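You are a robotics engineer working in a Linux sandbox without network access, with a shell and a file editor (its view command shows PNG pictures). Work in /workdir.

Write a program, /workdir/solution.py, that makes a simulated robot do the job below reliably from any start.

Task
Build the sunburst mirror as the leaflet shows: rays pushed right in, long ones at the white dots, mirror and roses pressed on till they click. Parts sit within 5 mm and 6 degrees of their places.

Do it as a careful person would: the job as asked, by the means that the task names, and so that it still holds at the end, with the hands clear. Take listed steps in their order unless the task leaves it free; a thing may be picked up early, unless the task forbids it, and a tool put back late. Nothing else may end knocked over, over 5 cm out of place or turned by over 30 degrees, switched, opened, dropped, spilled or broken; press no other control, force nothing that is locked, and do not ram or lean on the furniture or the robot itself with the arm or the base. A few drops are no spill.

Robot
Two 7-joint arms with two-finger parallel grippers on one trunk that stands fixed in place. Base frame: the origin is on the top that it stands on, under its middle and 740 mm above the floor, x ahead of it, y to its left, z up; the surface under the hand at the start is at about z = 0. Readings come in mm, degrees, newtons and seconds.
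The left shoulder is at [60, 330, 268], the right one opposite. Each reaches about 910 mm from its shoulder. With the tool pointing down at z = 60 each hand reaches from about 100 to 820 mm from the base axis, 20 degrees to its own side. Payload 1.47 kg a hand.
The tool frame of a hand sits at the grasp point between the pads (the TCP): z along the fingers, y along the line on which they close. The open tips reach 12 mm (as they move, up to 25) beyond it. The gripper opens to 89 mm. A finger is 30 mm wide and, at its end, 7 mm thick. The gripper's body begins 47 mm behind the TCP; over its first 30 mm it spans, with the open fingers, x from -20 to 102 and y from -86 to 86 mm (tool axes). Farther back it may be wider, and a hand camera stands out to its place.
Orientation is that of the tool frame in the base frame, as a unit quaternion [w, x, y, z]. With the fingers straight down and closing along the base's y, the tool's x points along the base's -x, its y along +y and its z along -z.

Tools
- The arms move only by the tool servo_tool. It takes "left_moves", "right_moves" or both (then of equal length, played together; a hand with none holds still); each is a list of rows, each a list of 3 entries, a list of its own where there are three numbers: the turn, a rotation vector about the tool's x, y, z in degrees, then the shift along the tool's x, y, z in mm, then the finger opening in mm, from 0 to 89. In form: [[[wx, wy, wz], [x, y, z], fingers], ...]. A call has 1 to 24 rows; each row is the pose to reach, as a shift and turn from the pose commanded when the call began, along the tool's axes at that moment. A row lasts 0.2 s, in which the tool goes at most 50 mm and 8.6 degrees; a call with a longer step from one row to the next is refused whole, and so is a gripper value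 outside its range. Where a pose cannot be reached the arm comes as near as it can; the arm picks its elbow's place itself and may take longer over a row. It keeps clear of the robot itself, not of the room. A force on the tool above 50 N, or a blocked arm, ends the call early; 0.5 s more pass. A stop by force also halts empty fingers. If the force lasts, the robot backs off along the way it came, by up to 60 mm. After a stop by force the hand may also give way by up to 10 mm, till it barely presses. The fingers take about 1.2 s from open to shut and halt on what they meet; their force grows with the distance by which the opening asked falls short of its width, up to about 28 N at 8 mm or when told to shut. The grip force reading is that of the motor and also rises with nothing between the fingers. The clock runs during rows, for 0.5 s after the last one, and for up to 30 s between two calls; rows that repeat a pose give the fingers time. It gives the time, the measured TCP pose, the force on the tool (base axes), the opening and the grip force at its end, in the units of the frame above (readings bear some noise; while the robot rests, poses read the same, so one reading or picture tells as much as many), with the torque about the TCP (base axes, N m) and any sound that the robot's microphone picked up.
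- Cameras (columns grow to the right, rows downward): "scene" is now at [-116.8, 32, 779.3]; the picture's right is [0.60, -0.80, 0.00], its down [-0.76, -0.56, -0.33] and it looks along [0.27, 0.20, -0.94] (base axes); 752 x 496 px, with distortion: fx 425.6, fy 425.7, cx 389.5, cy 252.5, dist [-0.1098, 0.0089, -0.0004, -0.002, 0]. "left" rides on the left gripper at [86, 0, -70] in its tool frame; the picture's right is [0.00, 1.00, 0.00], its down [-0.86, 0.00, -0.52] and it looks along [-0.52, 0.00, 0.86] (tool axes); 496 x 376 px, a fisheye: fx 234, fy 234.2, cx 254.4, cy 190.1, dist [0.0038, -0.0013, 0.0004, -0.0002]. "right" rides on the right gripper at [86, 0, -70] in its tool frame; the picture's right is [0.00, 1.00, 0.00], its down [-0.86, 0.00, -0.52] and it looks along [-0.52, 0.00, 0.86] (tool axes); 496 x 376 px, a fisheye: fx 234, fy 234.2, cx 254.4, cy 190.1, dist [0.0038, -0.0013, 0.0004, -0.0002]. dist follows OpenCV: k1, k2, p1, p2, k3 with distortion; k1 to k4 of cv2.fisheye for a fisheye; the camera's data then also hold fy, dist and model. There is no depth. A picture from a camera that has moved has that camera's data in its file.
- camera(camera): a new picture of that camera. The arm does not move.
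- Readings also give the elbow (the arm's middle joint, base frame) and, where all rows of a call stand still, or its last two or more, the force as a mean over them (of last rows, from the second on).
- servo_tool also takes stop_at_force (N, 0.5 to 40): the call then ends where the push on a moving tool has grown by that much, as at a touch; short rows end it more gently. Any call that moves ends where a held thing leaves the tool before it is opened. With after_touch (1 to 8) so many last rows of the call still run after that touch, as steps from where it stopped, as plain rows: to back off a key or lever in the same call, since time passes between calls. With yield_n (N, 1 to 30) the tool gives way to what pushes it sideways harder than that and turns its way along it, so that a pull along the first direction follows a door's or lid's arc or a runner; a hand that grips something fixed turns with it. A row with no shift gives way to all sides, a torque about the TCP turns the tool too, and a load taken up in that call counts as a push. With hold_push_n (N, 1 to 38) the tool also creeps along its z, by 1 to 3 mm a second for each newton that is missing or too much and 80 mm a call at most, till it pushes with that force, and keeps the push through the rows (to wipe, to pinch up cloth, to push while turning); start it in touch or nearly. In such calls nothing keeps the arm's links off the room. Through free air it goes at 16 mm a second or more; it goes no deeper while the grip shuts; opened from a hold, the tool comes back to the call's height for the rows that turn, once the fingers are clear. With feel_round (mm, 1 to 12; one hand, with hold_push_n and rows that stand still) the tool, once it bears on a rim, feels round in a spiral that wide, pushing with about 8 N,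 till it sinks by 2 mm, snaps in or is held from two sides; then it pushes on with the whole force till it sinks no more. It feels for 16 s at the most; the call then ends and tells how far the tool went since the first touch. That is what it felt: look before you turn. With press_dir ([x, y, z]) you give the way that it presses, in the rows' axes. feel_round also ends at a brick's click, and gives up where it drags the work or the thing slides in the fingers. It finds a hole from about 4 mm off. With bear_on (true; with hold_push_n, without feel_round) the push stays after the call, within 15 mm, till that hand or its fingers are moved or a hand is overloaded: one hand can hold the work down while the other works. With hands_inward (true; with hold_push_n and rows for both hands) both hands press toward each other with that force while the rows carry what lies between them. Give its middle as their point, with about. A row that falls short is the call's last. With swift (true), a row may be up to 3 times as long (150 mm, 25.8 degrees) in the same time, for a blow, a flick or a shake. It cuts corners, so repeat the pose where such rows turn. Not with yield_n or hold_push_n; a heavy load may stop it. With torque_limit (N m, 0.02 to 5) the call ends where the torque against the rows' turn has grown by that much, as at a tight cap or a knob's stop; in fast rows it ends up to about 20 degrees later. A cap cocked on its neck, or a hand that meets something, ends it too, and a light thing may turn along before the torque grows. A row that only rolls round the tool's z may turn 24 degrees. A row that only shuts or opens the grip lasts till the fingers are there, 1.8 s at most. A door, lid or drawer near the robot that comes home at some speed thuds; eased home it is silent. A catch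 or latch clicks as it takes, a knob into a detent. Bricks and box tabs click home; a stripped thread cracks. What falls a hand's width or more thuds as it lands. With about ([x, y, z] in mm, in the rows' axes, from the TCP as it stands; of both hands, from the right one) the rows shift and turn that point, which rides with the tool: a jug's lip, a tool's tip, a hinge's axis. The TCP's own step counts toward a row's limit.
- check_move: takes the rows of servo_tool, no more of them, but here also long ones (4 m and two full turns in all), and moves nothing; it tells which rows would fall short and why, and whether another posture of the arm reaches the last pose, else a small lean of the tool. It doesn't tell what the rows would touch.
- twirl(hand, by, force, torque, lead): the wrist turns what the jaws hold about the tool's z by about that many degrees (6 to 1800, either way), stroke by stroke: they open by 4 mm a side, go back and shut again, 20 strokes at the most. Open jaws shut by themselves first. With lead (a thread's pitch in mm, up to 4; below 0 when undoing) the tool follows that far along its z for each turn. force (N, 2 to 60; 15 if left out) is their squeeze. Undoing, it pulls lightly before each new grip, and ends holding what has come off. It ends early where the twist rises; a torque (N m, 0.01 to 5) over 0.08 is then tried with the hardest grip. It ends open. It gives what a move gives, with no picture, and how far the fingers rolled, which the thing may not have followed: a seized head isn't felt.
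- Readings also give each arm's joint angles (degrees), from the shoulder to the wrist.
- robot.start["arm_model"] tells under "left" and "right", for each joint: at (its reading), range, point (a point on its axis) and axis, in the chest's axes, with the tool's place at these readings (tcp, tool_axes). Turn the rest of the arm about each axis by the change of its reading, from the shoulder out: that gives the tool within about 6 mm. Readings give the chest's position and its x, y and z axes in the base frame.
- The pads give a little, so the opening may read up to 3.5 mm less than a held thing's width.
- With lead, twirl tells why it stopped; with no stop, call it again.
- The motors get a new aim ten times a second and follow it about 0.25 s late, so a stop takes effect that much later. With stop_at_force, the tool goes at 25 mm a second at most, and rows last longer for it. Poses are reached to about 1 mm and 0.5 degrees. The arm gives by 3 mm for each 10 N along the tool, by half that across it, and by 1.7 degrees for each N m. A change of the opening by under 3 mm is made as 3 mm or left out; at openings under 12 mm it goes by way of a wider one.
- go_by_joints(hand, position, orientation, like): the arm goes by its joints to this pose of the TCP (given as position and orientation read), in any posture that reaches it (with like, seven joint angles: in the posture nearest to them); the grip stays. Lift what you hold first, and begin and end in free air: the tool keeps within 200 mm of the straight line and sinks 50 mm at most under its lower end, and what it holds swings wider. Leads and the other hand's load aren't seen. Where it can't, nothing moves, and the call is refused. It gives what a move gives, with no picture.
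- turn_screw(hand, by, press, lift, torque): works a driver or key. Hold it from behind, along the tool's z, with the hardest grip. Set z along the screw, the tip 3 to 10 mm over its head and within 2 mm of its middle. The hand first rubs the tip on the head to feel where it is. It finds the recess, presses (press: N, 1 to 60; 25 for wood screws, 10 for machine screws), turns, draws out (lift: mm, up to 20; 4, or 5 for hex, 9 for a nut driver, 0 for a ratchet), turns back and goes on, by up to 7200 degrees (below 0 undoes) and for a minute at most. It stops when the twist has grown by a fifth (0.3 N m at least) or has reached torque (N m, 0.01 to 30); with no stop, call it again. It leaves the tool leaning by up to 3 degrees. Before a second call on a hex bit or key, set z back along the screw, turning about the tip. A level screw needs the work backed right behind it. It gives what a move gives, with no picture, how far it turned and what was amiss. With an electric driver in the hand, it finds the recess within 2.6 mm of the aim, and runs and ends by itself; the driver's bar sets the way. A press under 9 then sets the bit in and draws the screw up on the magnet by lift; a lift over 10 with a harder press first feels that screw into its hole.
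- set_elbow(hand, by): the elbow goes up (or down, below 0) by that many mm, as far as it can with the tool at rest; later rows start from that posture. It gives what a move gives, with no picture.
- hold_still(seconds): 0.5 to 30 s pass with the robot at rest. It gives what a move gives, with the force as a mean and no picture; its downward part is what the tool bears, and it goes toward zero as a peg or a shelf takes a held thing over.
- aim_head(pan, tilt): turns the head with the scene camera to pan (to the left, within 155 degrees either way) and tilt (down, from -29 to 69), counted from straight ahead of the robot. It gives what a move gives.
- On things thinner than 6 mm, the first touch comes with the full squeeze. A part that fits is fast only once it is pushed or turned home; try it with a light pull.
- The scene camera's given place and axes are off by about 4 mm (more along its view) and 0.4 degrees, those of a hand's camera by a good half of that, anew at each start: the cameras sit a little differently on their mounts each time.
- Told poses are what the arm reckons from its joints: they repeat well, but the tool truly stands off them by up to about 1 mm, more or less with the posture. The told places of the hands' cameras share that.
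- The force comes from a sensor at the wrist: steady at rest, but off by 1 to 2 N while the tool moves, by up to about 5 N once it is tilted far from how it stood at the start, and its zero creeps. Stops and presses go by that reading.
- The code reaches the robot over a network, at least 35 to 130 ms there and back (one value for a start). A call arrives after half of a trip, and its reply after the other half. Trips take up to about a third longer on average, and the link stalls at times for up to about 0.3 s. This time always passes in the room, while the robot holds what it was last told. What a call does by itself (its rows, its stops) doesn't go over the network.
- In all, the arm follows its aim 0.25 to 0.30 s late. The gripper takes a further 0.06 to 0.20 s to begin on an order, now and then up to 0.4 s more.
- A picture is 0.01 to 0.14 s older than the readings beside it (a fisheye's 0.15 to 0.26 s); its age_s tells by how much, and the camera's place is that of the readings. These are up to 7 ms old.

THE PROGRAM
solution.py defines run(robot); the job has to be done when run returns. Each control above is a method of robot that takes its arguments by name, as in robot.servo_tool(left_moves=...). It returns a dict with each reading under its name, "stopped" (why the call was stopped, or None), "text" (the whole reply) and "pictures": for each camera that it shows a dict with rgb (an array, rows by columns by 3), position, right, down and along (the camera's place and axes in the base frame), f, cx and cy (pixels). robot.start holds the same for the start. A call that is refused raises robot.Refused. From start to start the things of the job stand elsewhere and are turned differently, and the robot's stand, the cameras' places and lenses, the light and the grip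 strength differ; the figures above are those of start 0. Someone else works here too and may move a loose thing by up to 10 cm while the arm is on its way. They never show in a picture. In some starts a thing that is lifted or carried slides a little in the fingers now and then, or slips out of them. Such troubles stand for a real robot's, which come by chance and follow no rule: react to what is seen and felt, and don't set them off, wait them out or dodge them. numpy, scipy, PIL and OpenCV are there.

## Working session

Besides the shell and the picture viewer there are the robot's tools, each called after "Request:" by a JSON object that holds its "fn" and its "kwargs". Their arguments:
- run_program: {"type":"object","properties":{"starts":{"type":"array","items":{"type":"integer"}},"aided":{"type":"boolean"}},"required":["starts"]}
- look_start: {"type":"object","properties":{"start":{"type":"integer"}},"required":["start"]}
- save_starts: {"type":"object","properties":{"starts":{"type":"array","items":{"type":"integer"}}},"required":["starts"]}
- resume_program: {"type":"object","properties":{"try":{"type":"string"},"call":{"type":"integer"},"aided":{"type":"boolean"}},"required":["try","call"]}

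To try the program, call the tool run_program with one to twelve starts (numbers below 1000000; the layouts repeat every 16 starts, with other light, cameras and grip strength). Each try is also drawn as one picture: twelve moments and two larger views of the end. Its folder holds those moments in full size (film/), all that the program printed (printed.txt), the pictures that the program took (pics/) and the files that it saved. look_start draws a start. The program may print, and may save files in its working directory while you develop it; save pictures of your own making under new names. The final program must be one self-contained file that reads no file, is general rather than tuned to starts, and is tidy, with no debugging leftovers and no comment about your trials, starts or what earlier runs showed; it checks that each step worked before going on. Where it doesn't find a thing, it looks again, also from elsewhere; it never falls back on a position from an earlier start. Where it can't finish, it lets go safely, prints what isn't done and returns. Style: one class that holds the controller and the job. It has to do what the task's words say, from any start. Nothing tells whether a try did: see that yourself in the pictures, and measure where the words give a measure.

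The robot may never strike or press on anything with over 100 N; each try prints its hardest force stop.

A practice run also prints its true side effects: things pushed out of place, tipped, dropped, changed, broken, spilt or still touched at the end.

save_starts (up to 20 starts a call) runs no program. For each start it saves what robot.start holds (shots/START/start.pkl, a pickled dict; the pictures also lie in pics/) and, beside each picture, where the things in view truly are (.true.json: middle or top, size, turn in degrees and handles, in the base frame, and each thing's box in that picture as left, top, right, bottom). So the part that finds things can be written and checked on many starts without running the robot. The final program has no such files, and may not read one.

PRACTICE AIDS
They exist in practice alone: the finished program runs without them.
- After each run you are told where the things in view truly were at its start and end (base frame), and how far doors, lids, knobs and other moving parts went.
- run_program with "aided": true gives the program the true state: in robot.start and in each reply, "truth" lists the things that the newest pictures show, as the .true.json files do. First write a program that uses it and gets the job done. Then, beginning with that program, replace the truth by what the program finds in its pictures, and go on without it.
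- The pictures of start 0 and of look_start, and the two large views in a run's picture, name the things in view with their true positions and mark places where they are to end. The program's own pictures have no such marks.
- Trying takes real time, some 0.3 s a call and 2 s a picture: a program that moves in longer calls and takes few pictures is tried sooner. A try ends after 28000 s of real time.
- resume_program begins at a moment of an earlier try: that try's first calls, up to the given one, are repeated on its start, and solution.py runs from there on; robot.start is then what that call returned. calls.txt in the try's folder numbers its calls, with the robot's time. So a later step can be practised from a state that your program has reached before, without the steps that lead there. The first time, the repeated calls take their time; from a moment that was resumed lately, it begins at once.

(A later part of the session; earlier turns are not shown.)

```bash
cd /workdir; cat src/20_vision.py
```

```text
# ---------------------------------------------------------------- pictures

def ramp(values, none, full):
    return np.clip((values - none) / (full - none), 0, 1)


def blur(image, sigma):
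    return cv2.GaussianBlur(image.astype(np.float32), (0, 0), sigma)


def read_picture(picture):
    """A picture's camera, and maps from 0 to 1 of the kit's colours, judged against the table's."""
    left, _, right = np.linalg.svd(np.array([picture["right"], picture["down"], picture["along"]]).T)
    levels = np.log(blur(picture["rgb"], 0.7) + 8)
    light, red, blue = levels[..., 1], levels[..., 0] - levels[..., 1], levels[..., 2] - levels[..., 1]
    cloth = (red + blue > 0.2) & (np.abs(red - blue) < 0.2) & (light > 4)
    if cloth.sum() > 2000:
        red, blue = red - np.median(red[cloth]) + 0.14, blue - np.median(blue[cloth]) + 0.16
        light = light - np.median(light[cloth])
    else:
        light = light - 4.8
    neutral = ramp(red + blue, 0.2, 0.12) * ramp(blue, -0.3, -0.2)
    return Record(
        eye=np.array(picture["position"], float), axes=left @ right, fisheye=picture["model"] == "fisheye",
        focal=np.array([picture["f"], picture["fy"]]), middle=np.array([picture["cx"], picture["cy"]]),
        dist=np.array(picture["dist"], float), rgb=picture["rgb"], light=light,
        lit=(ndimage.minimum_filter(light, 5) > -2.1).astype(np.float32),
        table=ramp(red + blue, 0.13, 0.21) * ramp(red, 0.32, 0.26) * ramp(light, -1.5, -1.2),
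        yellow=-blue, gold=ramp(blue, -0.25, -0.5) * ramp(red, 0.02, 0.1),
        pink=ramp(red, 0.5, 0.66) * ramp(blue, -0.05, 0.05) * ramp(light + red, -0.25, -0.05),
        rose=ramp(red, 0.22, 0.32) * ramp(red, 0.72, 0.62) * ramp(blue, -0.16, -0.06) * ramp(light, 0.2, 0),
        petal=ramp(red - blue, 0.1, 0.2) * ramp(red, 0.72, 0.62) * ramp(blue, -0.16, -0.06),
        green=ramp(red, 0.04, -0.08) * ramp(blue, -0.08, -0.2),
        dark=neutral * ramp(light, 0.15, -0.1), white=neutral * ramp(light, 0.05, 0.35))


def project(view, points):
    """Pixels of points; far off the picture for those that the lens doesn't see."""
    x, y, z = np.moveaxis((points - view.eye) @ view.axes, -1, 0)
    k, off_axis = view.dist, np.hypot(x, y) + 1e-9
    angle = np.arctan2(off_axis, z)
    if view.fisheye:
        scale = angle * np.polyval([*k[3::-1], 1], angle ** 2) / off_axis
        u, v = x * scale, y * scale
    else:
        x, y = x / np.maximum(z, 1), y / np.maximum(z, 1)
        r2 = x * x + y * y
        scale = 1 + r2 * (k[0] + r2 * (k[1] + r2 * k[4]))
        u = x * scale + 2 * k[2] * x * y + k[3] * (r2 + 2 * x * x)
        v = y * scale + 2 * k[3] * x * y + k[2] * (r2 + 2 * y * y)
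    pixels = np.stack([u, v], -1) * view.focal + view.middle
    return np.where((angle < (1.05 if view.fisheye else 0.9))[..., None], pixels, -999.0)


def sample(view, image, points):
    """An image's values where it shows these points, zero where it doesn't."""
    pixels = project(view, points)
    return ndimage.map_coordinates(image, [pixels[..., 1], pixels[..., 0]], order=1, output=np.float32)


def along_sight(view, point, z):
    """The point at height z that the camera sees in line with the given one."""
    return view.eye + (point - view.eye) * (z - view.eye[2]) / (point[2] - view.eye[2])


def level_grid(centre, half, step):
    """Points at the centre's height that cover a rectangle round it."""
    x, y = (np.arange(-(h // step), h // step + 1) * step for h in np.broadcast_to(half, 2))
    return centre + np.stack(np.meshgrid(x, y, [0.0], indexing="ij"), -1)[:, :, 0]


def peaks(score, grid, least, size, most=40):
    """The places of a score map's local maxima, the best first."""
    rows, columns = np.nonzero((score == ndimage.maximum_filter(score, size)) & (score > least))
    return [grid[rows[i], columns[i]] for i in np.argsort(-score[rows, columns])[:most]]


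def ring_mean(image, step, inner, outer):
    distance = norm(level_grid(np.zeros(3), outer, step))
    kernel = ((distance >= inner) & (distance <= outer)).astype(np.float32)
    return cv2.filter2D(image, -1, kernel / kernel.sum(), borderType=cv2.BORDER_CONSTANT)


def find_table(views):
    """The table's rectangle, with a map of where any camera saw its bare top. Near views set its edges."""
    grid = level_grid(np.array([100.0, 0, 0]), (800, 1300), 4.0)
    votes = np.array([sample(view, ndimage.grey_opening(view.table, 5), grid) for view in views])
    weights = np.array([sample(view, view.lit, grid) / norm(grid - view.eye) ** 4 for view in views])
    bare = votes.max(0) > 0.5
    labels, _ = ndimage.label(ndimage.binary_opening(bare, iterations=4))
    top = (labels == np.bincount(labels[labels > 0]).argmax()) & ((weights * (votes - 0.4)).sum(0) > 0)
    top = grid[ndimage.binary_opening(top, iterations=3)]
    yaw = wrap(cv2.minAreaRect(top[:, :2].astype(np.float32))[2], 90)
    low, high = np.percentile(top @ turn(2, yaw), [0.15, 99.85], axis=0)
    return Record(centre=turn(2, yaw) @ (low + high) / 2, half=(high - low)[:2] / 2, yaw=yaw,
                  grid=grid, bare=bare.astype(np.float32))


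def bare_at(table, points):
    cells = (points - table.grid[0, 0])[..., :2] / 4.0
    return ndimage.map_coordinates(table.bare, np.moveaxis(cells, -1, 0), order=1)


def find_leaflet(table):
    """The middle of the leaflet's front foot and the way to its back, from the table it covers."""
    half = LEAFLET.width / 2
    edge = [((0, side, 0), (1, 0, 0)) for side in np.linspace(25 - half, half - 25, 20)]
    edge += [((far, end * half, 0), (0, -end, 0)) for far in np.linspace(25, 125, 6) for end in (1, -1)]
    places, inward = np.array(edge).transpose(1, 0, 2)

    def best_fit(feet, yaws, gaps):
        gaps, fits = np.concatenate([gaps, np.negative(gaps)]), []
        for yaw in yaws:
            probes = (places + gaps[:, None, None] * inward) @ turn(2, yaw).T
            score = -2 * (bare_at(table, feet[:, None, None] + probes).mean(2) * np.sign(gaps)).mean(1)
            fits.append(Record(score=score.max(), foot=feet[score.argmax()], yaw=yaw))
        return max(fits, key=lambda fit: fit.score)

    covered = ring_mean((1 - table.bare) * (table_inset(table, table.grid) > 0), 4.0, 0, 90)
    middle = np.median(table.grid[covered > 0.95 * covered.max()], 0)
    back = turn(2, table.yaw)[:, table.half.argmin()]
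    back = back * np.sign(back @ (middle - table.centre))
    rough = best_fit(level_grid(middle - back * LEAFLET.depth / 2, 140, 10.0).reshape(-1, 3),
                     yaw_of(back) + np.arange(-40, 41, 4), [8, 16, 24])
    leaflet = best_fit(level_grid(rough.foot, 24, 2.0).reshape(-1, 3), rough.yaw + np.arange(-4, 4.1, 0.5), [2, 6])
    return Record(foot=leaflet.foot - 5 * heading(leaflet.yaw), yaw=leaflet.yaw, to_wall=back)


def find_vase(views, near):
    """The foot of a glass vase near this point, from the dark ring of its mouth; or None."""
    grid, ways = level_grid(at_height(near, VASE.height), 90, 1.5).reshape(-1, 3), heading(np.arange(0, 360, 22.5))
    score = np.zeros(len(grid))
    for view in views:
        inner, rim, outer = (sample(view, view.light, grid[:, None] + (VASE.mouth + off) * ways) for off in (-6, 0, 6))
        score = np.maximum(score, np.percentile(np.minimum(inner, outer) - rim, 25, axis=1))
    return at_height(grid[score.argmax()], 0) if score.max() > 0.06 else None


def find_tall_things(views, table, leaflet, slabs):
    """Middles and radii of other things on the table. Glass shows as table that is nowhere plain."""
    grid = table.grid[::2, ::2]
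    standing = (table_inset(table, grid) > 50) & (leaflet_distance(leaflet, grid) > 110)
    standing &= slab_distance(slabs, grid) > 110
    for view in views:
        rough = blur(np.abs(blur(view.light, 0.8) - blur(view.light, 2.5)), 2)
        if (view.table > 0.5).sum() > 2000:
            plain = (view.table > 0.5) & (rough < 1.5 * np.median(rough[view.table > 0.5]) + 0.001)
            plain = ndimage.binary_erosion(plain, iterations=4).astype(np.float32)
            for z in (0, 20, 45, 70):
                standing &= sample(view, plain, grid + z * UP) < 0.5
    labels, count = ndimage.label(ndimage.binary_opening(standing))
    things = []
    for blob in (grid[labels == label] for label in range(1, count + 1)):
        if len(blob) >= 12:
            vase, radius = find_vase(views, blob.mean(0)), np.clip(8 * np.sqrt(len(blob) / np.pi) + 30, 70, 105)
            things.append((blob.mean(0), radius) if vase is None else (vase, VASE.radius))
    return things


def open_grid(view, scene, z):
    """Points over the table at height z, and which of them the view shows clear of the leaflet."""
    grid = level_grid(at_height(scene.table.centre, z), np.abs(turn(2, scene.table.yaw)[:2, :2]) @ scene.table.half + 60, 2.0)
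    coarse = grid[::4, ::4]
    seen = (sample(view, view.lit, coarse) > 0.9) & (norm(coarse - view.eye) < 2.8 * view.focal[0])
    seen &= norm(coarse - view.eye) < 1.9 * (view.eye[2] - z)
    for height in np.arange(z, min(LEAFLET.height, view.eye[2]), 16):
        share = (height - z) / (view.eye[2] - z)
        seen &= leaflet_distance(scene.leaflet, coarse + share * (view.eye - coarse)) > 8
    return grid, seen.repeat(4, 0).repeat(4, 1)[:grid.shape[0], :grid.shape[1]]


def sighting(view, kind, at, score, **more):
    """A part as one view shows it; nearer views tell its place better."""
    return Record(kind=kind, at=at, score=score * (1 if view.fisheye else 0.4), weight=score / norm(at - view.eye) ** 2, **more)


def spot_rays(view, scene, kind):
    """Rays, each as its tip and the way to its head: a head's colour with a gold rod of the right length."""
    ray = RAYS[kind]
    grid, seen = open_grid(view, scene, 15.0)
    colour = getattr(view, ray.colour)
    gold, ways = blur(view.gold, 0.6), heading(np.arange(0, 360, 1.5))[:, None]
    across = np.cross(ways, UP)
    rod = ways * np.linspace(ray.head_at - ray.rod + 6, ray.head_at - 10, 24)[:, None]
    beyond = ways * np.array([-28, -24, -20, -16, *(ray.head_at + np.array([14, 18, 22, 26]))])[:, None]
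    heads = sample(view, colour, grid)
    found = []
    for head in peaks((ring_mean(heads, 2.0, 0, 7) - 0.7 * ring_mean(heads, 2.0, 14, 18)) * seen, grid, 0.25, 7):
        along = sample(view, gold, head + rod)
        beside = np.mean([sample(view, gold, head + rod + side * across) for side in (11, -11)], (0, 2))
        ends = sample(view, gold, head + beyond).reshape(-1, 2, 4).mean(2).max(1)
        fit = along.reshape(-1, 3, 8).mean(2).min(1) - beside - ends - sample(view, view.gold, head[None])
        if kind == "short":
            fit -= sample(view, view.pink, head + beyond).max(1)
        best = fit.argmax()
        if fit[best] > 0.35:
            near = np.clip(fit - 0.8 * fit[best], 0, None) * (ways[:, 0] @ ways[best, 0] > 0.98)
            way = heading(yaw_of(near @ ways[:, 0]))
            found.append(sighting(view, kind, head + ray.head_at * way, fit[best], axis=-way))
    return found


def spot_roses(view, scene):
    """Roses: dark petals if they stand, a green socket beside bright petals if they have fallen over."""
    grid, seen = open_grid(view, scene, 19.0)
    dark, bright, green, buds = (sample(view, image, grid) for image in (view.rose, view.petal, view.green, view.pink))
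    standing = ring_mean(dark, 2.0, 0, 16) - ring_mean(dark, 2.0, 24, 30)
    fallen = ring_mean(bright + green, 2.0, 0, 16) - ring_mean(bright + green, 2.0, 24, 30)
    score = np.maximum(standing, np.minimum(fallen, 6 * ring_mean(green, 2.0, 0, 22))) - 3 * ring_mean(buds, 2.0, 0, 16)
    score *= seen & (table_inset(scene.table, grid) > 0)
    return [sighting(view, "rose", at_height(at, 0), 1.0, yaw=0.0, axis=UP) for at in peaks(score, grid, 0.4, 15)]


def spot_mirror(view, scene):
    """The mirror: a disc that hides the table, with gold on its rim and none inside."""
    grid, seen = open_grid(view, scene, 5.0)
    gold, table = sample(view, view.gold, grid), sample(view, view.table, grid)
    score = ring_mean(table, 2.0, 34, 40) - 2 * ring_mean(table, 2.0, 0, 29)
    score -= 3 * ring_mean(gold + sample(view, view.rose, grid), 2.0, 0, 18)
    score *= seen & (ring_mean(gold, 2.0, 23, 31) > 0.03) & (table_inset(scene.table, grid) > 0)
    return [sighting(view, "mirror", at_height(at, 0), 1.0, yaw=0.0) for at in peaks(score, grid, 0.55, 21)]


def spot_hub(view, scene):
    """The hub: a dark disc with six bright dots. Its yaw is that of a dot."""
    grid, seen = open_grid(view, scene, DOT_Z)
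    light = sample(view, view.light, grid)
    dark = sample(view, view.dark * view.lit, grid)
    dots = np.clip(blur(light, 1) - ndimage.grey_opening(blur(light, 1), 7), 0, 0.5) * 2
    dots = ndimage.maximum_filter(dots * (1 - ring_mean(sample(view, view.gold, grid), 2.0, 0, 5)), 2)
    likely = seen & (ring_mean(dark, 2.0, 34, 64) > 0.4) & (table_inset(scene.table, grid) > 0)
    cells = np.argwhere(likely & (ring_mean(sample(view, view.table, grid), 2.0, 34, 62) < 0.1))
    if not len(cells):
        return []
    yaws = np.arange(0, 360, 2.0)
    ring = cells[:, None] + 31 + np.rint(heading(yaws)[:, :2] * DOT_RING / 2).astype(int)
    round_ring = np.pad(dots, 31)[ring[..., 0], ring[..., 1]].reshape(-1, 6, 30)
    between_roses = round_ring.reshape(-1, 3, 2, 30).min(1).max(1)
    score = np.maximum(np.sort(round_ring, 1)[:, 1:4].mean(1), 0.65 * between_roses) - round_ring.mean((1, 2))[:, None]
    cell, turned = np.unravel_index(score.argmax(), score.shape)
    if score[cell, turned] < 0.3:
        return []
    best = cells[(score[:, turned] > 0.9 * score.max()) & (norm(cells - cells[cell]) < 6)]
    return [sighting(view, "hub", at_height(grid[tuple(best.T)].mean(0), 0), score.max(), yaw=yaws[turned])]


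def spot(view, scene, kind):
    if kind in RAYS:
        return spot_rays(view, scene, kind)
    return {"hub": spot_hub, "mirror": spot_mirror, "rose": spot_roses}[kind](view, scene)


def merge_sightings(sightings):
    """One record for each part, the best attested first."""
    parts = []
    for seen in sorted(sightings, key=lambda seen: -seen.weight):
        same = [part for part in parts if norm((middle_of(part) - middle_of(seen))[:2]) < 22]
        if same:
            same[0].score += seen.score
        else:
            parts.append(Record(**vars(seen)))
    return sorted(parts, key=lambda part: -part.score)


def find_dots(view, hub):
    """The white dots of a roughly known hub that no rose hides: their angles on it, and where they are seen."""
    angles, places = [], []
    for angle in range(0, 360, 60):
        grid = level_grid(hub.at + DOT_RING * heading(hub.yaw + angle) + DOT_Z * UP, 12, 0.4)
        if sample(view, view.rose, grid[15:-15, 15:-15]).mean() > 0.2:
            continue
        light = np.exp(2.2 * sample(view, view.light, grid))
        contrast = ring_mean(light, 0.4, 0, 3.2) / (ring_mean(light, 0.4, 4.8, 6) + 1e-3)
        dot = grid.reshape(-1, 3)[(contrast * (norm(grid - grid.mean((0, 1))) < 5.5)).argmax()]
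        for _ in range(3):
            distance = norm(grid - dot)
            bright, dim = np.median(light[distance < 2.5]), np.median(light[(distance > 5.5) & (distance < 7)])
            weight = ramp((light - dim) / max(bright - dim, 1e-3), 0.25, 0.55) * (distance < 5.6)
            dot = np.tensordot(weight + 1e-9, grid, 2) / (weight + 1e-9).sum()
        spread = np.linalg.eigvalsh(np.cov((grid - dot).reshape(-1, 3)[:, :2].T, aweights=weight.ravel() + 1e-9))
        if bright > 1.8 * dim and 1.8 < spread[0] and spread[1] < min(8, 2.2 * spread[0]):
            angles.append(angle)
            places.append(dot)
    return np.array(angles, float), np.reshape(places, (-1, 3))


def fit_dots(view, hub, yaw_near):
    """The exact place of a roughly known hub, or None. Its yaw is that of the dot nearest to the yaw given."""
    angles, dots = find_dots(view, hub)
    while len(dots) >= 2:
        model = np.c_[np.ones(len(dots)), np.exp(1j * np.radians(angles))]
        centre, spoke = np.linalg.lstsq(model, dots @ (1, 1j, 0), rcond=None)[0]
        misfit = np.abs(model @ (centre, spoke) - dots @ (1, 1j, 0))
        if len(dots) == 2:
            misfit[:] = abs(centre - hub.at @ (1, 1j, 0)) / 4
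        if misfit.max() < min(2 * np.median(misfit) + 0.4, 0.4 * len(dots), 2.0):
            yaw = yaw_near + wrap(np.angle(spoke, deg=True) - yaw_near, 60)
            return Record(kind="hub", at=np.array([centre.real, centre.imag, 0]), yaw=yaw, pixels=project(view, dots),
                          angles=angles + np.angle(spoke, deg=True) - yaw, misfit=misfit.max())
        angles, dots = angles[misfit < misfit.max()], dots[misfit < misfit.max()]
    return None


def measure_hub(view, scene, known):
    """The hub's exact place from its dots, where it was last known or wherever it shows; or None."""
    fits = [fit_dots(view, guess, known.yaw) for guess in (known, *spot_hub(view, scene))]
    return max(filter(None, fits), key=lambda fit: len(fit.angles) - fit.misfit, default=None)


def peg_angles(view, hub):
    """The angles on the hub of the three dots at which the roses' pegs stand."""
    pegs = hub.at + PEG_RING * heading(hub.yaw + np.arange(0, 360, 60)) + (PEG_TOP - 2) * UP
    wood = np.maximum(ramp(view.yellow, 0, 0.3), view.rose)
    seen = sample(view, wood, pegs[:, None, None] + level_grid(np.zeros(3), 2, 1.0)).mean((1, 2))
    return range(60 if np.median(seen[1::2]) > np.median(seen[::2]) else 0, 360, 120)


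def remount(view, mount):
    """The view with its camera shifted (mm) and turned (degrees) along the camera's own axes."""
    return Record(**{**vars(view), "eye": view.eye + view.axes @ mount[:3],
                     "axes": view.axes @ Rotation.from_rotvec(mount[3:], degrees=True).as_matrix()})


def fit_mount(views, hubs):
    """How a hand's camera truly sits: the shift and turn under which all its views of the hub agree."""
    def misfit(guess):
        errors = [guess[:3] / (2.5, 2.5, 5), guess[3:6] / 0.3, guess[9:] / 0.3]
        for view, hub, wobble in zip(views, hubs, guess[9:].reshape(-1, 3)):
            dots = at_height(guess[6:8], DOT_Z) + wobble + DOT_RING * heading(guess[8] + hub.angles)
            errors.append((project(remount(view, guess[:6]), dots) - hub.pixels).ravel() / 0.3)
        return np.concatenate(errors)

    start = np.concatenate([np.zeros(6), hubs[0].at[:2], [hubs[0].yaw], np.zeros(3 * len(views))])
    return least_squares(misfit, start, loss="soft_l1", f_scale=2.0).x[:6]


def falling_edge(stations, values, level):
    """Where the values first sink below the level, or None if they start there or never do."""
    first = np.argmax(values < level)
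    if first == 0:
        return None
    return np.interp(level, values[[first, first - 1]], stations[[first, first - 1]])


def rod_end(view, start, way, reach):
    """How far from a point on a gold rod its gold ends in the given direction, or None."""
    stations = np.arange(0, reach, 0.25)
    across = np.cross(way, start - view.eye)
    line = start + stations[:, None] * way
    tint = np.mean([sample(view, view.yellow, line + side * across / norm(across)) for side in (-1.5, 0, 1.5)], 0)
    rod = np.median(tint[:24])
    end = falling_edge(stations, tint, 0.6 * rod) if rod > 0.3 else None
    if end is None or end > reach - 4:
        return None
    beyond = np.median(tint[(stations > end + 1.5) & (stations < end + 4)])
    near = stations > end - 3
    return falling_edge(stations[near], tint[near], (rod + beyond) / 2) or end


def centre_on_rod(view, part, first):
    """The ray moved sideways onto the gold of its rod from that far along it on, or None."""
    stations, sides = np.arange(first, RAYS[part.kind].rod - 5, 2.0), np.arange(-11, 11.1, 0.5)
    for _ in range(2):
        across = heading(yaw_of(part.axis) + 90)
        tint = sample(view, view.yellow, part.at + stations[:, None, None] * part.axis + sides[:, None] * across)
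        gold = ramp(tint / max(np.median(tint.max(1)), 0.45), 0.55, 0.8)
        middle = gold @ sides / (gold.sum(1) + 1e-6)
        stray = (gold * (np.abs(sides - middle[:, None]) > 6.5)).sum(1)
        clean = (gold.sum(1) > 5) & (stray < 0.12 * gold.sum(1))
        if clean.sum() < 0.3 * len(stations):
            return None
        offset, slope = least_squares(lambda line: line[0] + line[1] * stations[clean] - middle[clean],
                                      [0, 0], loss="soft_l1", f_scale=0.3).x
        axis = part.axis + slope * across
        part = Record(kind=part.kind, at=part.at + offset * across, axis=axis / norm(axis))
    return part


def tip_shift(view, part):
    """How much farther along its axis the ray's tip is seen than it should be, or None."""
    end = rod_end(view, part.at + 20 * part.axis, -part.axis, 44)
    sight = part.at - view.eye
    end_face = ROD_RADIUS * abs(sight @ part.axis) / norm(np.cross(sight, part.axis))
    return None if end is None else 20 - end + end_face


def head_shift(view, part):
    """How much farther along its axis the ray's head is seen than it should be, or None."""
    ray = RAYS[part.kind]
    head = part.at + ray.head_at * part.axis
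    if part.kind == "short":
        end = rod_end(view, part.at + (ray.rod - 20) * part.axis, part.axis, 54)
        lean = (view.eye - head) @ part.axis / norm(view.eye - head)
        lean = lean / np.sqrt(1 - lean ** 2)
        hidden = ray.head_radius * np.hypot(1, lean) if lean > 0.58 else 6.9 + ROD_RADIUS * lean
        return None if end is None else ray.rod - 20 + end + hidden - ray.head_at
    grid = head + level_grid(np.zeros(3), (44, 12), 0.5) @ turn(2, yaw_of(part.axis)).T
    pink = sample(view, view.pink, grid)
    return (np.tensordot(pink, grid, 2) / pink.sum() - head) @ part.axis if pink.sum() / 4 > 150 else None


def measure_ray(view, seen, heights):
    """A loose ray's exact place, or None. Its seeming length tells which pair of heights its tip and head are at."""
    ray, lies = RAYS[seen.kind], []
    for pair in heights:
        tip, head = (along_sight(view, end, z) for end, z in zip((seen.at, seen.at + ray.head_at * seen.axis), pair))
        lie = centre_on_rod(view, Record(kind=seen.kind, at=tip, axis=(head - tip) / norm(head - tip)), 10)
        at_tip, at_head = (tip_shift(view, lie), head_shift(view, lie)) if lie else (None, None)
        if at_tip is not None:
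            lies.append(Record(kind=lie.kind, at=lie.at + at_tip * lie.axis, axis=lie.axis,
                               misfit=9.0 if at_head is None else at_head - at_tip))
    return min(lies, key=lambda lie: abs(lie.misfit), default=None)


def measure_mirror(view, near):
    """The exact place of a level mirror near this point, from its ring of gold beads; or None."""
    ways = heading(np.arange(0, 360, 4))
    for half, step in ((14, 1.0), (1.5, 0.25)):
        grid = level_grid(near, half, step).reshape(-1, 3)
        beads, glass = (sample(view, view.gold, grid[:, None] + BEAD_Z * UP + radius * ways).mean(1)
                        for radius in (BEAD_RING, BEAD_RING - 3))
        near = grid[(beads - glass).argmax()]
    return near if (beads - glass).max() > 0.3 else None


def blob_centre(view, image, near, radius):
    """The middle of the patch that an image shows round a point, at that point's height, and the patch's area."""
    for _ in range(4):
        grid = level_grid(near, radius, 0.5)
        weight = sample(view, image, grid) * (norm(grid - near) < radius) + 1e-9
        near = np.tensordot(weight, grid, 2) / weight.sum()
    return near, weight.sum() / 4


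def match_rose(view, centre, axis):
    """How badly two balls, for the petals and the socket of a rose with this axis, match the colours round a centre."""
    grid = level_grid(centre, 36, 1.5).reshape(-1, 3)
    sights = (grid - view.eye) / norm(grid - view.eye)[:, None]
    balls = centre - view.eye + np.outer([0, -19], axis)
    for _ in range(2):
        chords = np.array([[15.0], [9.0]]) ** 2 - norm(np.cross(balls[:, None], sights)) ** 2
        depths = np.where(chords > 0, balls @ sights.T - np.sqrt(np.abs(chords)), np.inf)
        shown = (chords > 0) & (depths == depths.min(0))
        balls = balls + centre - grid[shown.any(0)].mean(0)
    misfit = np.abs(shown - np.stack([sample(view, view.petal, grid), sample(view, view.green, grid)])).sum(1) @ (1, 2)
    at = along_sight(view, view.eye + balls[0], FALLEN_Z) - ROUND["rose"].waist * UP
    return Record(at=at, axis=axis, misfit=misfit)


def measure_rose(view, near):
    """The exact place and the axis of a rose, upright or fallen, near this point; or None."""
    centre, area = blob_centre(view, view.petal + view.green, at_height(near, 16), 30)
    if area < 450:
        return None
    if blob_centre(view, view.green, centre, 30)[1] > 50:
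        fits = [match_rose(view, centre, turn(2, yaw) @ turn(1, tilt) @ UP)
                for tilt in (66, 105, 125, 145, 165) for yaw in range(0, 360, 10)]
        fallen = min(fits, key=lambda fit: fit.misfit)
        if fallen.misfit < 0.7 * match_rose(view, centre, UP).misfit:
            return fallen
    return Record(at=at_height(blob_centre(view, view.rose, at_height(near, PETALS_Z), 23)[0], 0), axis=UP)


def measure_socket(view, near):
    """The exact place of a held rose, from the edge of its green socket that faces the camera; or None."""
    stations, way = np.arange(18, -4, -0.25), heading(yaw_of(view.eye - near))
    green = sample(view, view.green, near + stations[:, None] * way)
    edge = falling_edge(stations, 1 - green, 0.5) if green.sum() > 8 else None
    return None if edge is None else near + (edge - SOCKET_RADIUS) * way


def find_racks(table, rays):
    """For each kind of ray that lies side by side, the rails of its rack as slabs."""
    rails = {}
    for kind, shape in RAYS.items():
        own = [ray for ray in rays if ray.kind == kind]
        rows = [[other for other in own if other.axis @ ray.axis > 0.99 and abs((other.at - ray.at) @ ray.axis) < 22
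                 and norm(other.at - ray.at) < 5.5 * RACK_PITCH] for ray in own]
        row = max(rows, key=len, default=[])
        if len(row) < 3:
            continue
        axis = heading(yaw_of(np.mean([ray.axis for ray in row], 0)))
        across = np.cross(UP, axis)
        places = np.array([ray.at @ across for ray in row])
        gaps = 5 - round(np.ptp(places) / RACK_PITCH)
        start = axis * np.median([ray.at @ axis for ray in row]) + across * (places.min() + places.max()) / 2
        lines = start + np.multiply.outer(shape.rails, axis)[:, None] + np.linspace(-114, 114, 40)[:, None] * across
        lines = min((lines + (gap - gaps / 2) * RACK_PITCH * across for gap in range(max(gaps, 0) + 1)),
                    key=lambda moved: bare_at(table, moved).mean())
        rails[kind] = [(line[0, :2], line[-1, :2], 7.0, RACK_Z) for line in lines]
        rails[kind] += [(*lines[:, end, :2], 7.0, 6.0) for end in (0, -1)]
    return rails


def in_clear_view(view, point):
    """Whether a hand's camera sees the point steeply from above, well clear of the fingers."""
    right, down, along = (point - view.eye) @ view.axes / norm(point - view.eye)
    return -0.9 < down / along < 0.12 and abs(right) < 0.6 and (view.eye - point)[2] > 0.82 * norm(view.eye - point)


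def measure_fit(view, seat):
    """How far the ray at this seat stands out and its middle aside; zeros for a mirror or rose; None for no part."""
    if seat.kind == "rose":
        return (0, 0) if sample(view, view.rose, level_grid(seat.at + 20 * UP, 9, 1.0)).mean() > 0.4 else None
    if seat.kind == "mirror":
        return (0, 0) if sample(view, view.gold, seat.at + 9 * UP + 26.5 * heading(np.arange(360))).mean() > 0.25 else None
    ray = RAYS[seat.kind]
    lying = Record(kind=seat.kind, at=seat.at, axis=seat.axis + (ray.head_radius - HOLE_Z) / ray.head_at * UP)
    lying = centre_on_rod(view, lying, HOLE_DEPTH + 10)
    gap = head_shift(view, lying) if lying and norm(lying.at - seat.at) < 5 else None
    if gap is None or not -6 < gap + ray.glare < LANE - 1:
        return None
    return gap + ray.glare, (middle_of(lying) - middle_of(seat)) @ np.cross(UP, seat.axis)
```

```bash
cd /workdir; sed -n 1,420p src/30_class.py
```

```text
class SunburstBuilder:
    """The controller and the job. A step that doesn't work raises RuntimeError and is tried anew."""

    def __init__(self, robot):
        self.robot = robot
        self.state = dict(robot.start)
        self.random = np.random.default_rng(1)
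        self.opening = dict.fromkeys(HANDS, 89.0)
        self.aim = {hand: self.position(hand) for hand in HANDS}
        self.mounts = {}
        self.uncalibrated = list(HANDS)
        self.stages_begun = [STAGES[0]]
        self.scene = None
        self.hub = None
        self.site = None
        self.slack = 30.0
        self.last_goal = None
        self.shunned = []
        self.loose = []
        self.held = None
        self.clicked = False
        self.places = [Record(kind=kind, angle=angle, filled=False, home=False, gap=0.0)
                       for kind, angles in (("long", range(0, 360, 60)), ("short", range(30, 360, 60)),
                                            ("mirror", [0]), ("rose", range(0, 360, 120))) for angle in angles]

    # ------------------------------------------------------------ readings and plain moves

    def drive(self, hand, aim, control, /, **arguments):
        """Runs a control that takes a tool to aim and keeps its readings. Tells whether it ended at a touch."""
        self.state = getattr(self.robot, control)(**arguments)
        stopped, short = bool(self.state["stopped"]), "out of reach" in self.state["text"]
        self.aim[hand] = self.position(hand) if stopped or short else aim
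        heard = [line for line in self.state["text"].splitlines() if line.startswith("heard")]
        self.clicked |= any("snap" in line or "click" in line for line in heard)
        if self.held and not self.grips(self.held.hand):
            kind, self.held = self.held.part.kind, None
            raise RuntimeError(f"a part ({kind}) slipped out of the fingers")
        if stopped and "stop_at_force" not in arguments or short and norm(self.position(hand) - aim) > 3:
            raise RuntimeError(f"the {hand} arm did not get there")
        return stopped

    def position(self, hand):
        return np.array(self.state[f"{hand}_position"], float)

    def axes(self, hand):
        return Rotation.from_quat(np.roll(self.state[f"{hand}_orientation"], -1)).as_matrix()

    def joints(self, hand):
        return np.array(self.state[f"{hand}_joint angles"], float)

    def width(self, hand):
        return self.state[f"{hand}_grip_width"]

    def force(self, hand):
        return np.array(self.state.get(f"{hand}_mean force", self.state[f"{hand}_ft_force"]), float)

    def grips(self, hand):
        return self.width(hand) > 3 and self.state[f"{hand}_grip_force"] > 3

    def move(self, hand, *points, axes=None, pace=25.0, rest=0, **options):
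        """Takes the tool straight through these points, at most pace mm a row, and rests for some rows."""
        start, start_axes = self.aim[hand], self.axes(hand)
        twist = Rotation.from_matrix(start_axes.T @ (start_axes if axes is None else axes)).as_rotvec(degrees=True)
        legs = list(zip([start, *points], points))
        pace = max(pace, sum(norm(end - begin) for begin, end in legs) / (24 - rest - len(legs)))
        least = norm(twist) / 8 / len(legs)
        track = [point for begin, end in legs
                 for point in np.linspace(begin, end, int(max(norm(end - begin) / pace, least)) + 2)[1:]]
        rows = [[(twist * (i + 1) / len(track)).tolist(), ((point - start) @ start_axes).tolist(), self.opening[hand]]
                for i, point in enumerate(track)]
        return self.drive(hand, points[-1], "servo_tool", **{f"{hand}_moves": rows + rows[-1:] * rest}, **options)

    def feel(self, hand, point):
        """Takes the tool gently to a point close by and gives the force on it at rest."""
        self.move(hand, point, pace=3, rest=3)
        return self.force(hand)

    def set_fingers(self, hand, opening):
        if opening != self.opening[hand]:
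            self.opening[hand] = float(opening)
            self.move(hand, self.aim[hand])

    def look(self, camera):
        view = read_picture(self.robot.camera(camera=camera)["pictures"][camera])
        return remount(view, self.mounts.get(camera, np.zeros(6)))

    # ------------------------------------------------------------ what stands where

    def seated(self, place, hub=None):
        """The part that belongs at this place of the hub, as it sits there."""
        hub = hub or self.hub
        way = heading(hub.yaw + place.angle)
        if place.kind in RAYS:
            return Record(kind=place.kind, at=hub.at + HOLE_BOTTOM * way + HOLE_Z * UP, axis=way)
        return Record(kind=place.kind, at=hub.at + PEG_RING * way * (place.kind == "rose") + HUB_TOP * UP,
                      yaw=hub.yaw + place.angle, axis=UP)

    def fitted(self):
        return [self.seated(place) for place in self.places if place.filled]

    def fixed_slabs(self):
        feet = [(np.zeros(2), np.zeros(2), 52.0, 40.0)]
        for base in SHOULDER.values():
            feet += [(base[:2], base[:2], 64.0, 14.0), (base[:2], base[:2] - (75, 0), 24.0, 70.0)]
        return sum(self.scene.racks.values(), feet)

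    def slabs(self, without=None):
        """Outlines of all that stands low on the table."""
        parts = [self.hub, *self.loose, *self.fitted()]
        slabs = [slab for part in parts if part is not without for slab in outline(part)]
        if without is not self.hub:
            pegs = self.hub.at + PEG_RING * heading(self.hub.yaw + np.arange(0, 360, 60))
            slabs += [(peg[:2], peg[:2], 3.0, PEG_TOP) for peg in pegs]
        return slabs + self.fixed_slabs()

    def free_room(self, slabs):
        """A function that tells how far points on the table are from these slabs and all tall things."""
        grid = self.scene.table.grid
        tall = [(at[:2], at[:2], radius, 0) for at, radius in self.scene.tall]
        room = np.min([slab_distance(slabs + tall, grid), leaflet_distance(self.scene.leaflet, grid), self.to_wall(grid)], 0)
        return lambda points: ndimage.map_coordinates(room, np.moveaxis((points - grid[0, 0])[..., :2] / 4, -1, 0), order=1)

    def to_wall(self, points):
        return self.scene.table.half.min() - (points - self.scene.table.centre) @ self.scene.leaflet.to_wall

    def clearances(self, hand, joints, balls, other_joints=PARKED):
        """For each posture, what is to spare toward the arms, tall things, leaflet, wall, ground and joint ends."""
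        centres = place_balls(hand, joints, balls)
        to_arms = arm_clearance(hand, centres, balls, other_joints)
        things = [ball for capsule in MAST_CAPSULES for ball in capsule_balls(*capsule)]
        things += [ball for at, radius in self.scene.tall for ball in capsule_balls(at, at + 135 * UP, radius)]
        things = np.array([*things, (*at_height(SHOULDER[hand] - (70, 0, 0), 40), 30)])
        moving = balls.link >= 1
        centres, size, arm = centres[:, moving], (balls.radius + balls.gap)[moving], balls.gap[moving] > 10
        ground = np.interp(table_inset(self.scene.table, centres), [-260, -110], [300, 25])
        return np.stack([to_arms,
                         ((all_distances(centres, things[:, :3]) - things[:, 3]).min(2) - size).min(1),
                         (leaflet_distance(self.scene.leaflet, centres) - size - 4 * arm).min(1),
                         (self.to_wall(centres) - size).min(1),
                         3 * (centres[..., 2] - size - ground)[:, arm].min(1),
                         2 * joint_room(np.atleast_2d(joints))], 1)

    # ------------------------------------------------------------ planning and travelling

    def plan_reach(self, hand, path, axes, balls, side=None):
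        """The best posture at the path's end from which the tool can move all along the path, or None."""
        joints = inverse_kinematics(hand, path[0], axes)
        spare = np.full((len(joints), 6), 1000.0)
        for i, point in enumerate(path):
            if not len(joints):
                return None
            before = joints
            for share in (0.33, 0.67, 1.0) if i else ():
                joints = follow(hand, joints, path[i - 1] + share * (point - path[i - 1]), axes)
            spare = np.minimum(spare, self.clearances(hand, joints, balls))
            cost = 30 * np.exp(-np.maximum(spare, -12) / 16).sum(1) + 0.03 * np.abs(joints[:, [2, 4]]).sum(1)
            cost += 0.015 * np.abs(joints - self.joints(hand)).sum(1) + 20 * (joints[:, 5] < 0)
            good = (spare > -LEEWAY).all(1) & (np.abs(joints[:, 5]) > 10) & (side is None or wrist_side(joints) == side)
            good &= (norm(forward_kinematics(hand, joints)[0][:, -1] - point) < 1) & (np.abs(joints - before).max(1) < 45)
            keep = [k for k in np.argsort(cost) if good[k]][:12]
            joints, spare, cost = joints[keep], spare[keep], cost[keep]
        if not len(joints):
            return None
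        failures = sum(goal.hand == hand and norm(goal.position - path[-1]) < 20 and norm(goal.axes - axes).max() < 0.15
                       for goal in self.shunned)
        return Record(hand=hand, joints=joints[0], cost=cost[0] + 40 * failures, path=path, axes=axes, balls=balls)

    def plan_grasp(self, hand, part, style, slabs, hub=None):
        """A plan to take a part or to put it there; with a hub, to fit it after a look at that hub."""
        pose = grasp_pose(part, style)
        if pose is None:
            return None
        position, axes = pose
        opening = KIT[part.kind].width + 10 if hub else KIT[part.kind].opening
        gap = finger_gap(slabs, position, axes, opening)
        if gap < 1:
            return None
        path = [position, position + 12 * UP - 62 * axes[:, 2]]
        if hub:
            out = position + LANE * part.axis if part.kind in RAYS else position
            sight = axes @ (-0.26, 0, 0.97)
            eye = hub.at + HUB_TOP * UP + sight * (position[2] + 135) / sight[2]
            path = [position, out, out + 76 * UP, eye - axes @ CAMERA_AT]
        load = part_balls(part)
        load[:, :3] = (load[:, :3] - position) @ axes
        balls = arm_balls(hand, opening if hub else max(opening, 44), load)
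        plan = self.plan_reach(hand, path, axes, balls, 0 if hub else None)
        if plan:
            plan.style, plan.cost = style, plan.cost + style.cost + 25 * np.exp(-gap / 3)
        return plan

    def plan_grasps(self, part, slabs, hands=HANDS, hub=None, plain=True):
        """The best plan for each hand and family of grasps that is worth having."""
        plans = {}
        for hand in hands:
            if norm((middle_of(part) - SHOULDER[hand])[:2]) > 900:
                continue
            for style in grasp_styles(part):
                key = hand, style.family if plain else None
                if (style.plain or not plain) and (key not in plans or style.cost + 8 < plans[key].cost):
                    plan = self.plan_grasp(hand, part, style, slabs, hub)
                    if plan and (key not in plans or plan.cost < plans[key].cost):
                        plans[key] = plan
        return plans

    def plan_route(self, hand, goal, direct):
        """Postures that lead to the goal with all clear between them, a load kept low and over the table."""
        start, other = self.joints(hand), self.joints(HANDS[hand == "left"])
        load = self.held.balls if self.held and self.held.hand == hand else ()
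        balls = arm_balls(hand, max(self.width(hand), self.opening[hand]), load)

        def spare(joints, ceiling):
            centres = place_balls(hand, joints, balls)
            limits = [(centres[..., 2] - balls.radius)[:, balls.link == 6].min(1) - SAFE_Z + 15]
            if len(load):
                middle = centres[:, -len(load):].mean(1)
                limits += [ceiling - middle[:, 2], table_inset(self.scene.table, middle) / 3,
                           2 * (joints[:, 5] * np.sign(start[5]) - 6)]
                if self.held.part is self.hub:
                    upright = forward_kinematics(hand, joints)[1][:, -1, 2] @ self.held.axes[2]
                    limits.append(45 - 3 * np.degrees(np.arccos(np.minimum(upright, 1))))
            return np.column_stack([self.clearances(hand, joints, balls, other), *limits])

        for margin, ceiling, rounds in ((15, 170, 12), (12, 240, 16), (6, 420, 24), (0, 900, 60)):
            ends = spare(np.array([start, goal]), ceiling)

            def clear(joints):
                away = np.abs(joints[:, None] - [start, goal]).max(2)
                wanted = np.minimum(margin, (ends - 3 + 0.15 * away[..., None]).min(1))
                return (spare(joints, ceiling) >= wanted).all(1)

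            def steady(joints):
                origins, frames = forward_kinematics(hand, joints)
                level = np.c_[origins[:, -1, :2], np.clip(origins[:, -1, 2], 125, ceiling)]
                return follow(hand, joints, level, tool_down(yaw_of(frames[:, -1, :, 0])))

            route = find_route(start, goal, clear, steady, self.random, rounds, direct)
            if route:
                return route
        raise RuntimeError(f"the {hand} arm has no clear way")

    def swing(self, hand, goal, splits=5):
        """Turns the joints straight to the goal, in pieces short enough for go_by_joints."""
        start = self.joints(hand)
        origins, frames = forward_kinematics(hand, np.linspace(start, goal, 15))
        track = origins[:, -1]
        bulge, sag = segment_distance(track, track[0], track[-1]).max(), track[[0, -1], 2].min() - track[:, 2].min()
        if bulge < 120 and sag < 30:
            orientation = np.roll(Rotation.from_matrix(frames[-1, -1]).as_quat(), 1)
            try:
                self.drive(hand, track[-1], "go_by_joints", hand=hand, position=track[-1].tolist(),
                           orientation=orientation.tolist(), like=goal.tolist())
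                return
            except self.robot.Refused:
                if not splits or np.abs(goal - start).max() < 20:
                    raise
        if not splits:
            raise RuntimeError(f"the {hand} arm doesn't take the postures asked of it")
        self.swing(hand, (start + goal) / 2, splits - 1)
        self.swing(hand, goal, splits - 1)

    def travel(self, hand, goal):
        """Brings an arm into a posture, after the other has made room; by a detour if a way is refused."""
        other = HANDS[hand == "left"]
        if goal is not PARKED and norm(self.position(other) - forward_kinematics(other, PARKED)[0][0, -1]) > 10:
            self.travel(other, PARKED)
        origins, frames = forward_kinematics(hand, goal)
        self.last_goal = Record(hand=hand, position=origins[0, -1], axes=frames[0, -1])
        for attempt in range(5):
            try:
                for via in self.plan_route(hand, goal, direct=not attempt):
                    self.swing(hand, via)
                return
            except self.robot.Refused:
                continue
        raise RuntimeError(f"all ways of the {hand} arm were refused")

    def view_from_above(self, target, height, hands, yaw, sight):
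        """A hand's picture from that height, with the target along sight in the tool's axes; or None."""
        plans = []
        for lean in (0, 20, 40):
            for hand in hands:
                outward = turn(2, yaw_of(target - SHOULDER[hand]))
                for spin in range(-180, 180, 30):
                    axes = outward @ turn(1, -lean) @ outward.T @ tool_down(yaw + spin)
                    eye = target + axes @ sight * height / min(axes[2] @ sight, -0.7)
                    plan = self.plan_reach(hand, [eye - axes @ CAMERA_AT], axes, arm_balls(hand, 89))
                    if plan and plan.path[0][2] > SAFE_Z + 45 and axes[2] @ sight < -0.65:
                        plan.cost += 0.3 * abs(spin)
                        plans.append(plan)
            if plans:
                plan = min(plans, key=lambda plan: plan.cost)
                self.travel(plan.hand, plan.joints)
                self.set_fingers(plan.hand, 89)
                return self.look(plan.hand)
        return None

    # ------------------------------------------------------------ finding things

    def survey(self):
        """Pictures of the whole table from both hands, held high, and from the head; each time from elsewhere."""
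        views, offset = [], self.random.uniform(-42, 0) if self.scene else 0
        go = self.travel if self.scene else self.swing
        for hand in HANDS:
            for azimuth in np.array([30, -17, -64, -111]) + offset:
                posture = np.array([azimuth, *SURVEYING])
                if not self.scene or self.clearances(hand, posture, arm_balls(hand, 89)).min() > 30:
                    go(hand, posture)
                    self.set_fingers(hand, 89)
                    views.append(self.look(hand))
            go(hand, PARKED)
        for pan in (-75, 0, 75):
            self.robot.aim_head(pan=pan + wrap(2 * offset, 84), tilt=68)
            views.append(self.look("scene"))
        return views

    def explore(self):
        """Finds the parts; the first time also the table, the leaflet, the racks and whatever else stands about."""
        for hand in () if self.scene else HANDS:
            azimuth = yaw_of(self.position(hand) - SHOULDER[hand]) * JOINT_SIGN[hand][0]
            self.move(hand, at_height(self.position(hand), 400), pace=40)
            self.swing(hand, np.array([azimuth, *SURVEYING]))
        views = self.survey()
        if not self.scene:
            table = find_table(views)
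            self.scene = Record(table=table, leaflet=find_leaflet(table), racks={}, tall=[])
        hubs = self.search(views, "hub", 1)
        if not hubs:
            raise RuntimeError("the hub was not found")
        if self.hub:
            hubs[0].yaw = self.hub.yaw + wrap(hubs[0].yaw - self.hub.yaw, 60)
        self.hub = hubs[0]
        if self.site and hub_shift(self.hub, self.site) < 200:
            self.inspect([place for place in self.places if place.kind in self.stages_begun])
        self.loose = [part for kind in STAGES for part in self.search(
            views, kind, sum(place.kind == kind and not place.filled for place in self.places))]
        if not self.site:
            self.scene.racks = find_racks(self.scene.table, self.loose)
            self.note_tall_things(views)
        self.snap_to_racks()

    def measure_racks(self):
        """Takes the racks' exact places from a close look at the rays in them."""
        for kind in self.scene.racks:
            rays = [ray for ray in self.loose if ray.kind == kind and self.is_racked(ray)]
            view = rays and self.view_from_above(np.mean([middle_of(ray) for ray in rays], 0), 220, HANDS,
                                                 yaw_of(-rays[0].axis), (-0.3, 0, 0.95))
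            if view:
                rays = [measure_ray(view, seen, [(RACK_Z, RACK_Z)]) for seen in spot_rays(view, self.scene, kind)]
                self.scene.racks.update(find_racks(self.scene.table, list(filter(None, rays))))
        self.snap_to_racks()

    def note_tall_things(self, views):
        """Finds what else stands on the table, with a closer look at whatever is not made out."""
        self.scene.tall = find_tall_things(views, self.scene.table, self.scene.leaflet, self.slabs())
        closer = [self.view_from_above(at + 100 * UP, 370, HANDS, yaw_of(at), (-0.4, 0, 0.92))
                  for at, radius in self.scene.tall if radius > VASE.radius]
        if any(closer):
            self.scene.tall = find_tall_things([*views, *filter(None, closer)], self.scene.table, self.scene.leaflet, self.slabs())

    def search(self, views, kind, count):
        """So many loose parts of a kind. While any is missing, more views are added from elsewhere."""
        while True:
            parts = merge_sightings([seen for view in views[:count * len(views)] for seen in spot(view, self.scene, kind)
                                     if not any(self.is_fitted(view, seen, place) for place in self.places)])
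            if len(parts) >= count or len(views) > 30:
                return parts[:count]
            views += self.survey()

    def is_fitted(self, view, seen, place):
        """Whether a sighting is of the part that sits at this place of the hub."""
        if not place.filled or place.kind != seen.kind:
            return False
        part = self.seated(place)
        if seen.kind in RAYS:
            return seen.axis @ part.axis > 0.98 and norm((seen.at - part.at - place.gap * part.axis)[:2]) < 24
        return norm((along_sight(view, part.at + 19 * UP, 19) - seen.at)[:2]) < 24

    def calibrate(self, hand):
        """Finds how this hand's camera sits on its mount, from views all round the hub."""
        views, hubs = [], []
        for yaw, height, aside in ((-135, 170, 0.0), (-45, 260, 0.3), (45, 170, 0.0), (135, 260, -0.3), (135, 170, 0.3)):
            view = self.view_from_above(self.hub.at + HUB_TOP * UP, height, [hand], yaw_of(self.hub.at - SHOULDER[hand]) + yaw, (-0.4, aside, 0.92))
            hub = view and measure_hub(view, self.scene, self.hub)
            if hub:
                if hubs and norm(hub.at - hubs[0].at) > 15:
                    raise RuntimeError("the hub has moved")
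                views.append(view)
                hubs.append(hub)
        self.uncalibrated.remove(hand)
        if len(views) >= 3:
            self.mounts[hand] = fit_mount(views, hubs)
            self.see_hub(remount(views[-1], self.mounts[hand]))

    def see_hub(self, view):
        """Takes the hub's exact place from a view, and tells how far its rim has moved."""
        hub = measure_hub(view, self.scene, self.hub)
        if not hub:
            raise RuntimeError("the hub is not where it was")
        moved = norm(hub.at - self.hub.at) + abs(np.radians(hub.yaw - self.hub.yaw)) * HUB_RADIUS
        self.hub.at, self.hub.yaw = hub.at, hub.yaw
        return moved

    def see_part(self, view, part):
        """Takes a loose part's exact place from a view, and tells how far it has moved."""
        if part is self.hub:
            return self.see_hub(view)
        for guess in [*spot(view, self.scene, part.kind), part]:
            near = norm((middle_of(guess) - middle_of(part))[:2]) < (20 if self.is_racked(part) else 32)
            seen = near and self.measure(view, guess)
            if seen:
                before = Record(**vars(part))
                vars(part).update(vars(seen))
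                if self.is_racked(part):
                    self.align_rack(part)
                return norm(part_balls(part) - part_balls(before)).max()
        raise RuntimeError(f"a part ({part.kind}) is not where it was")
```

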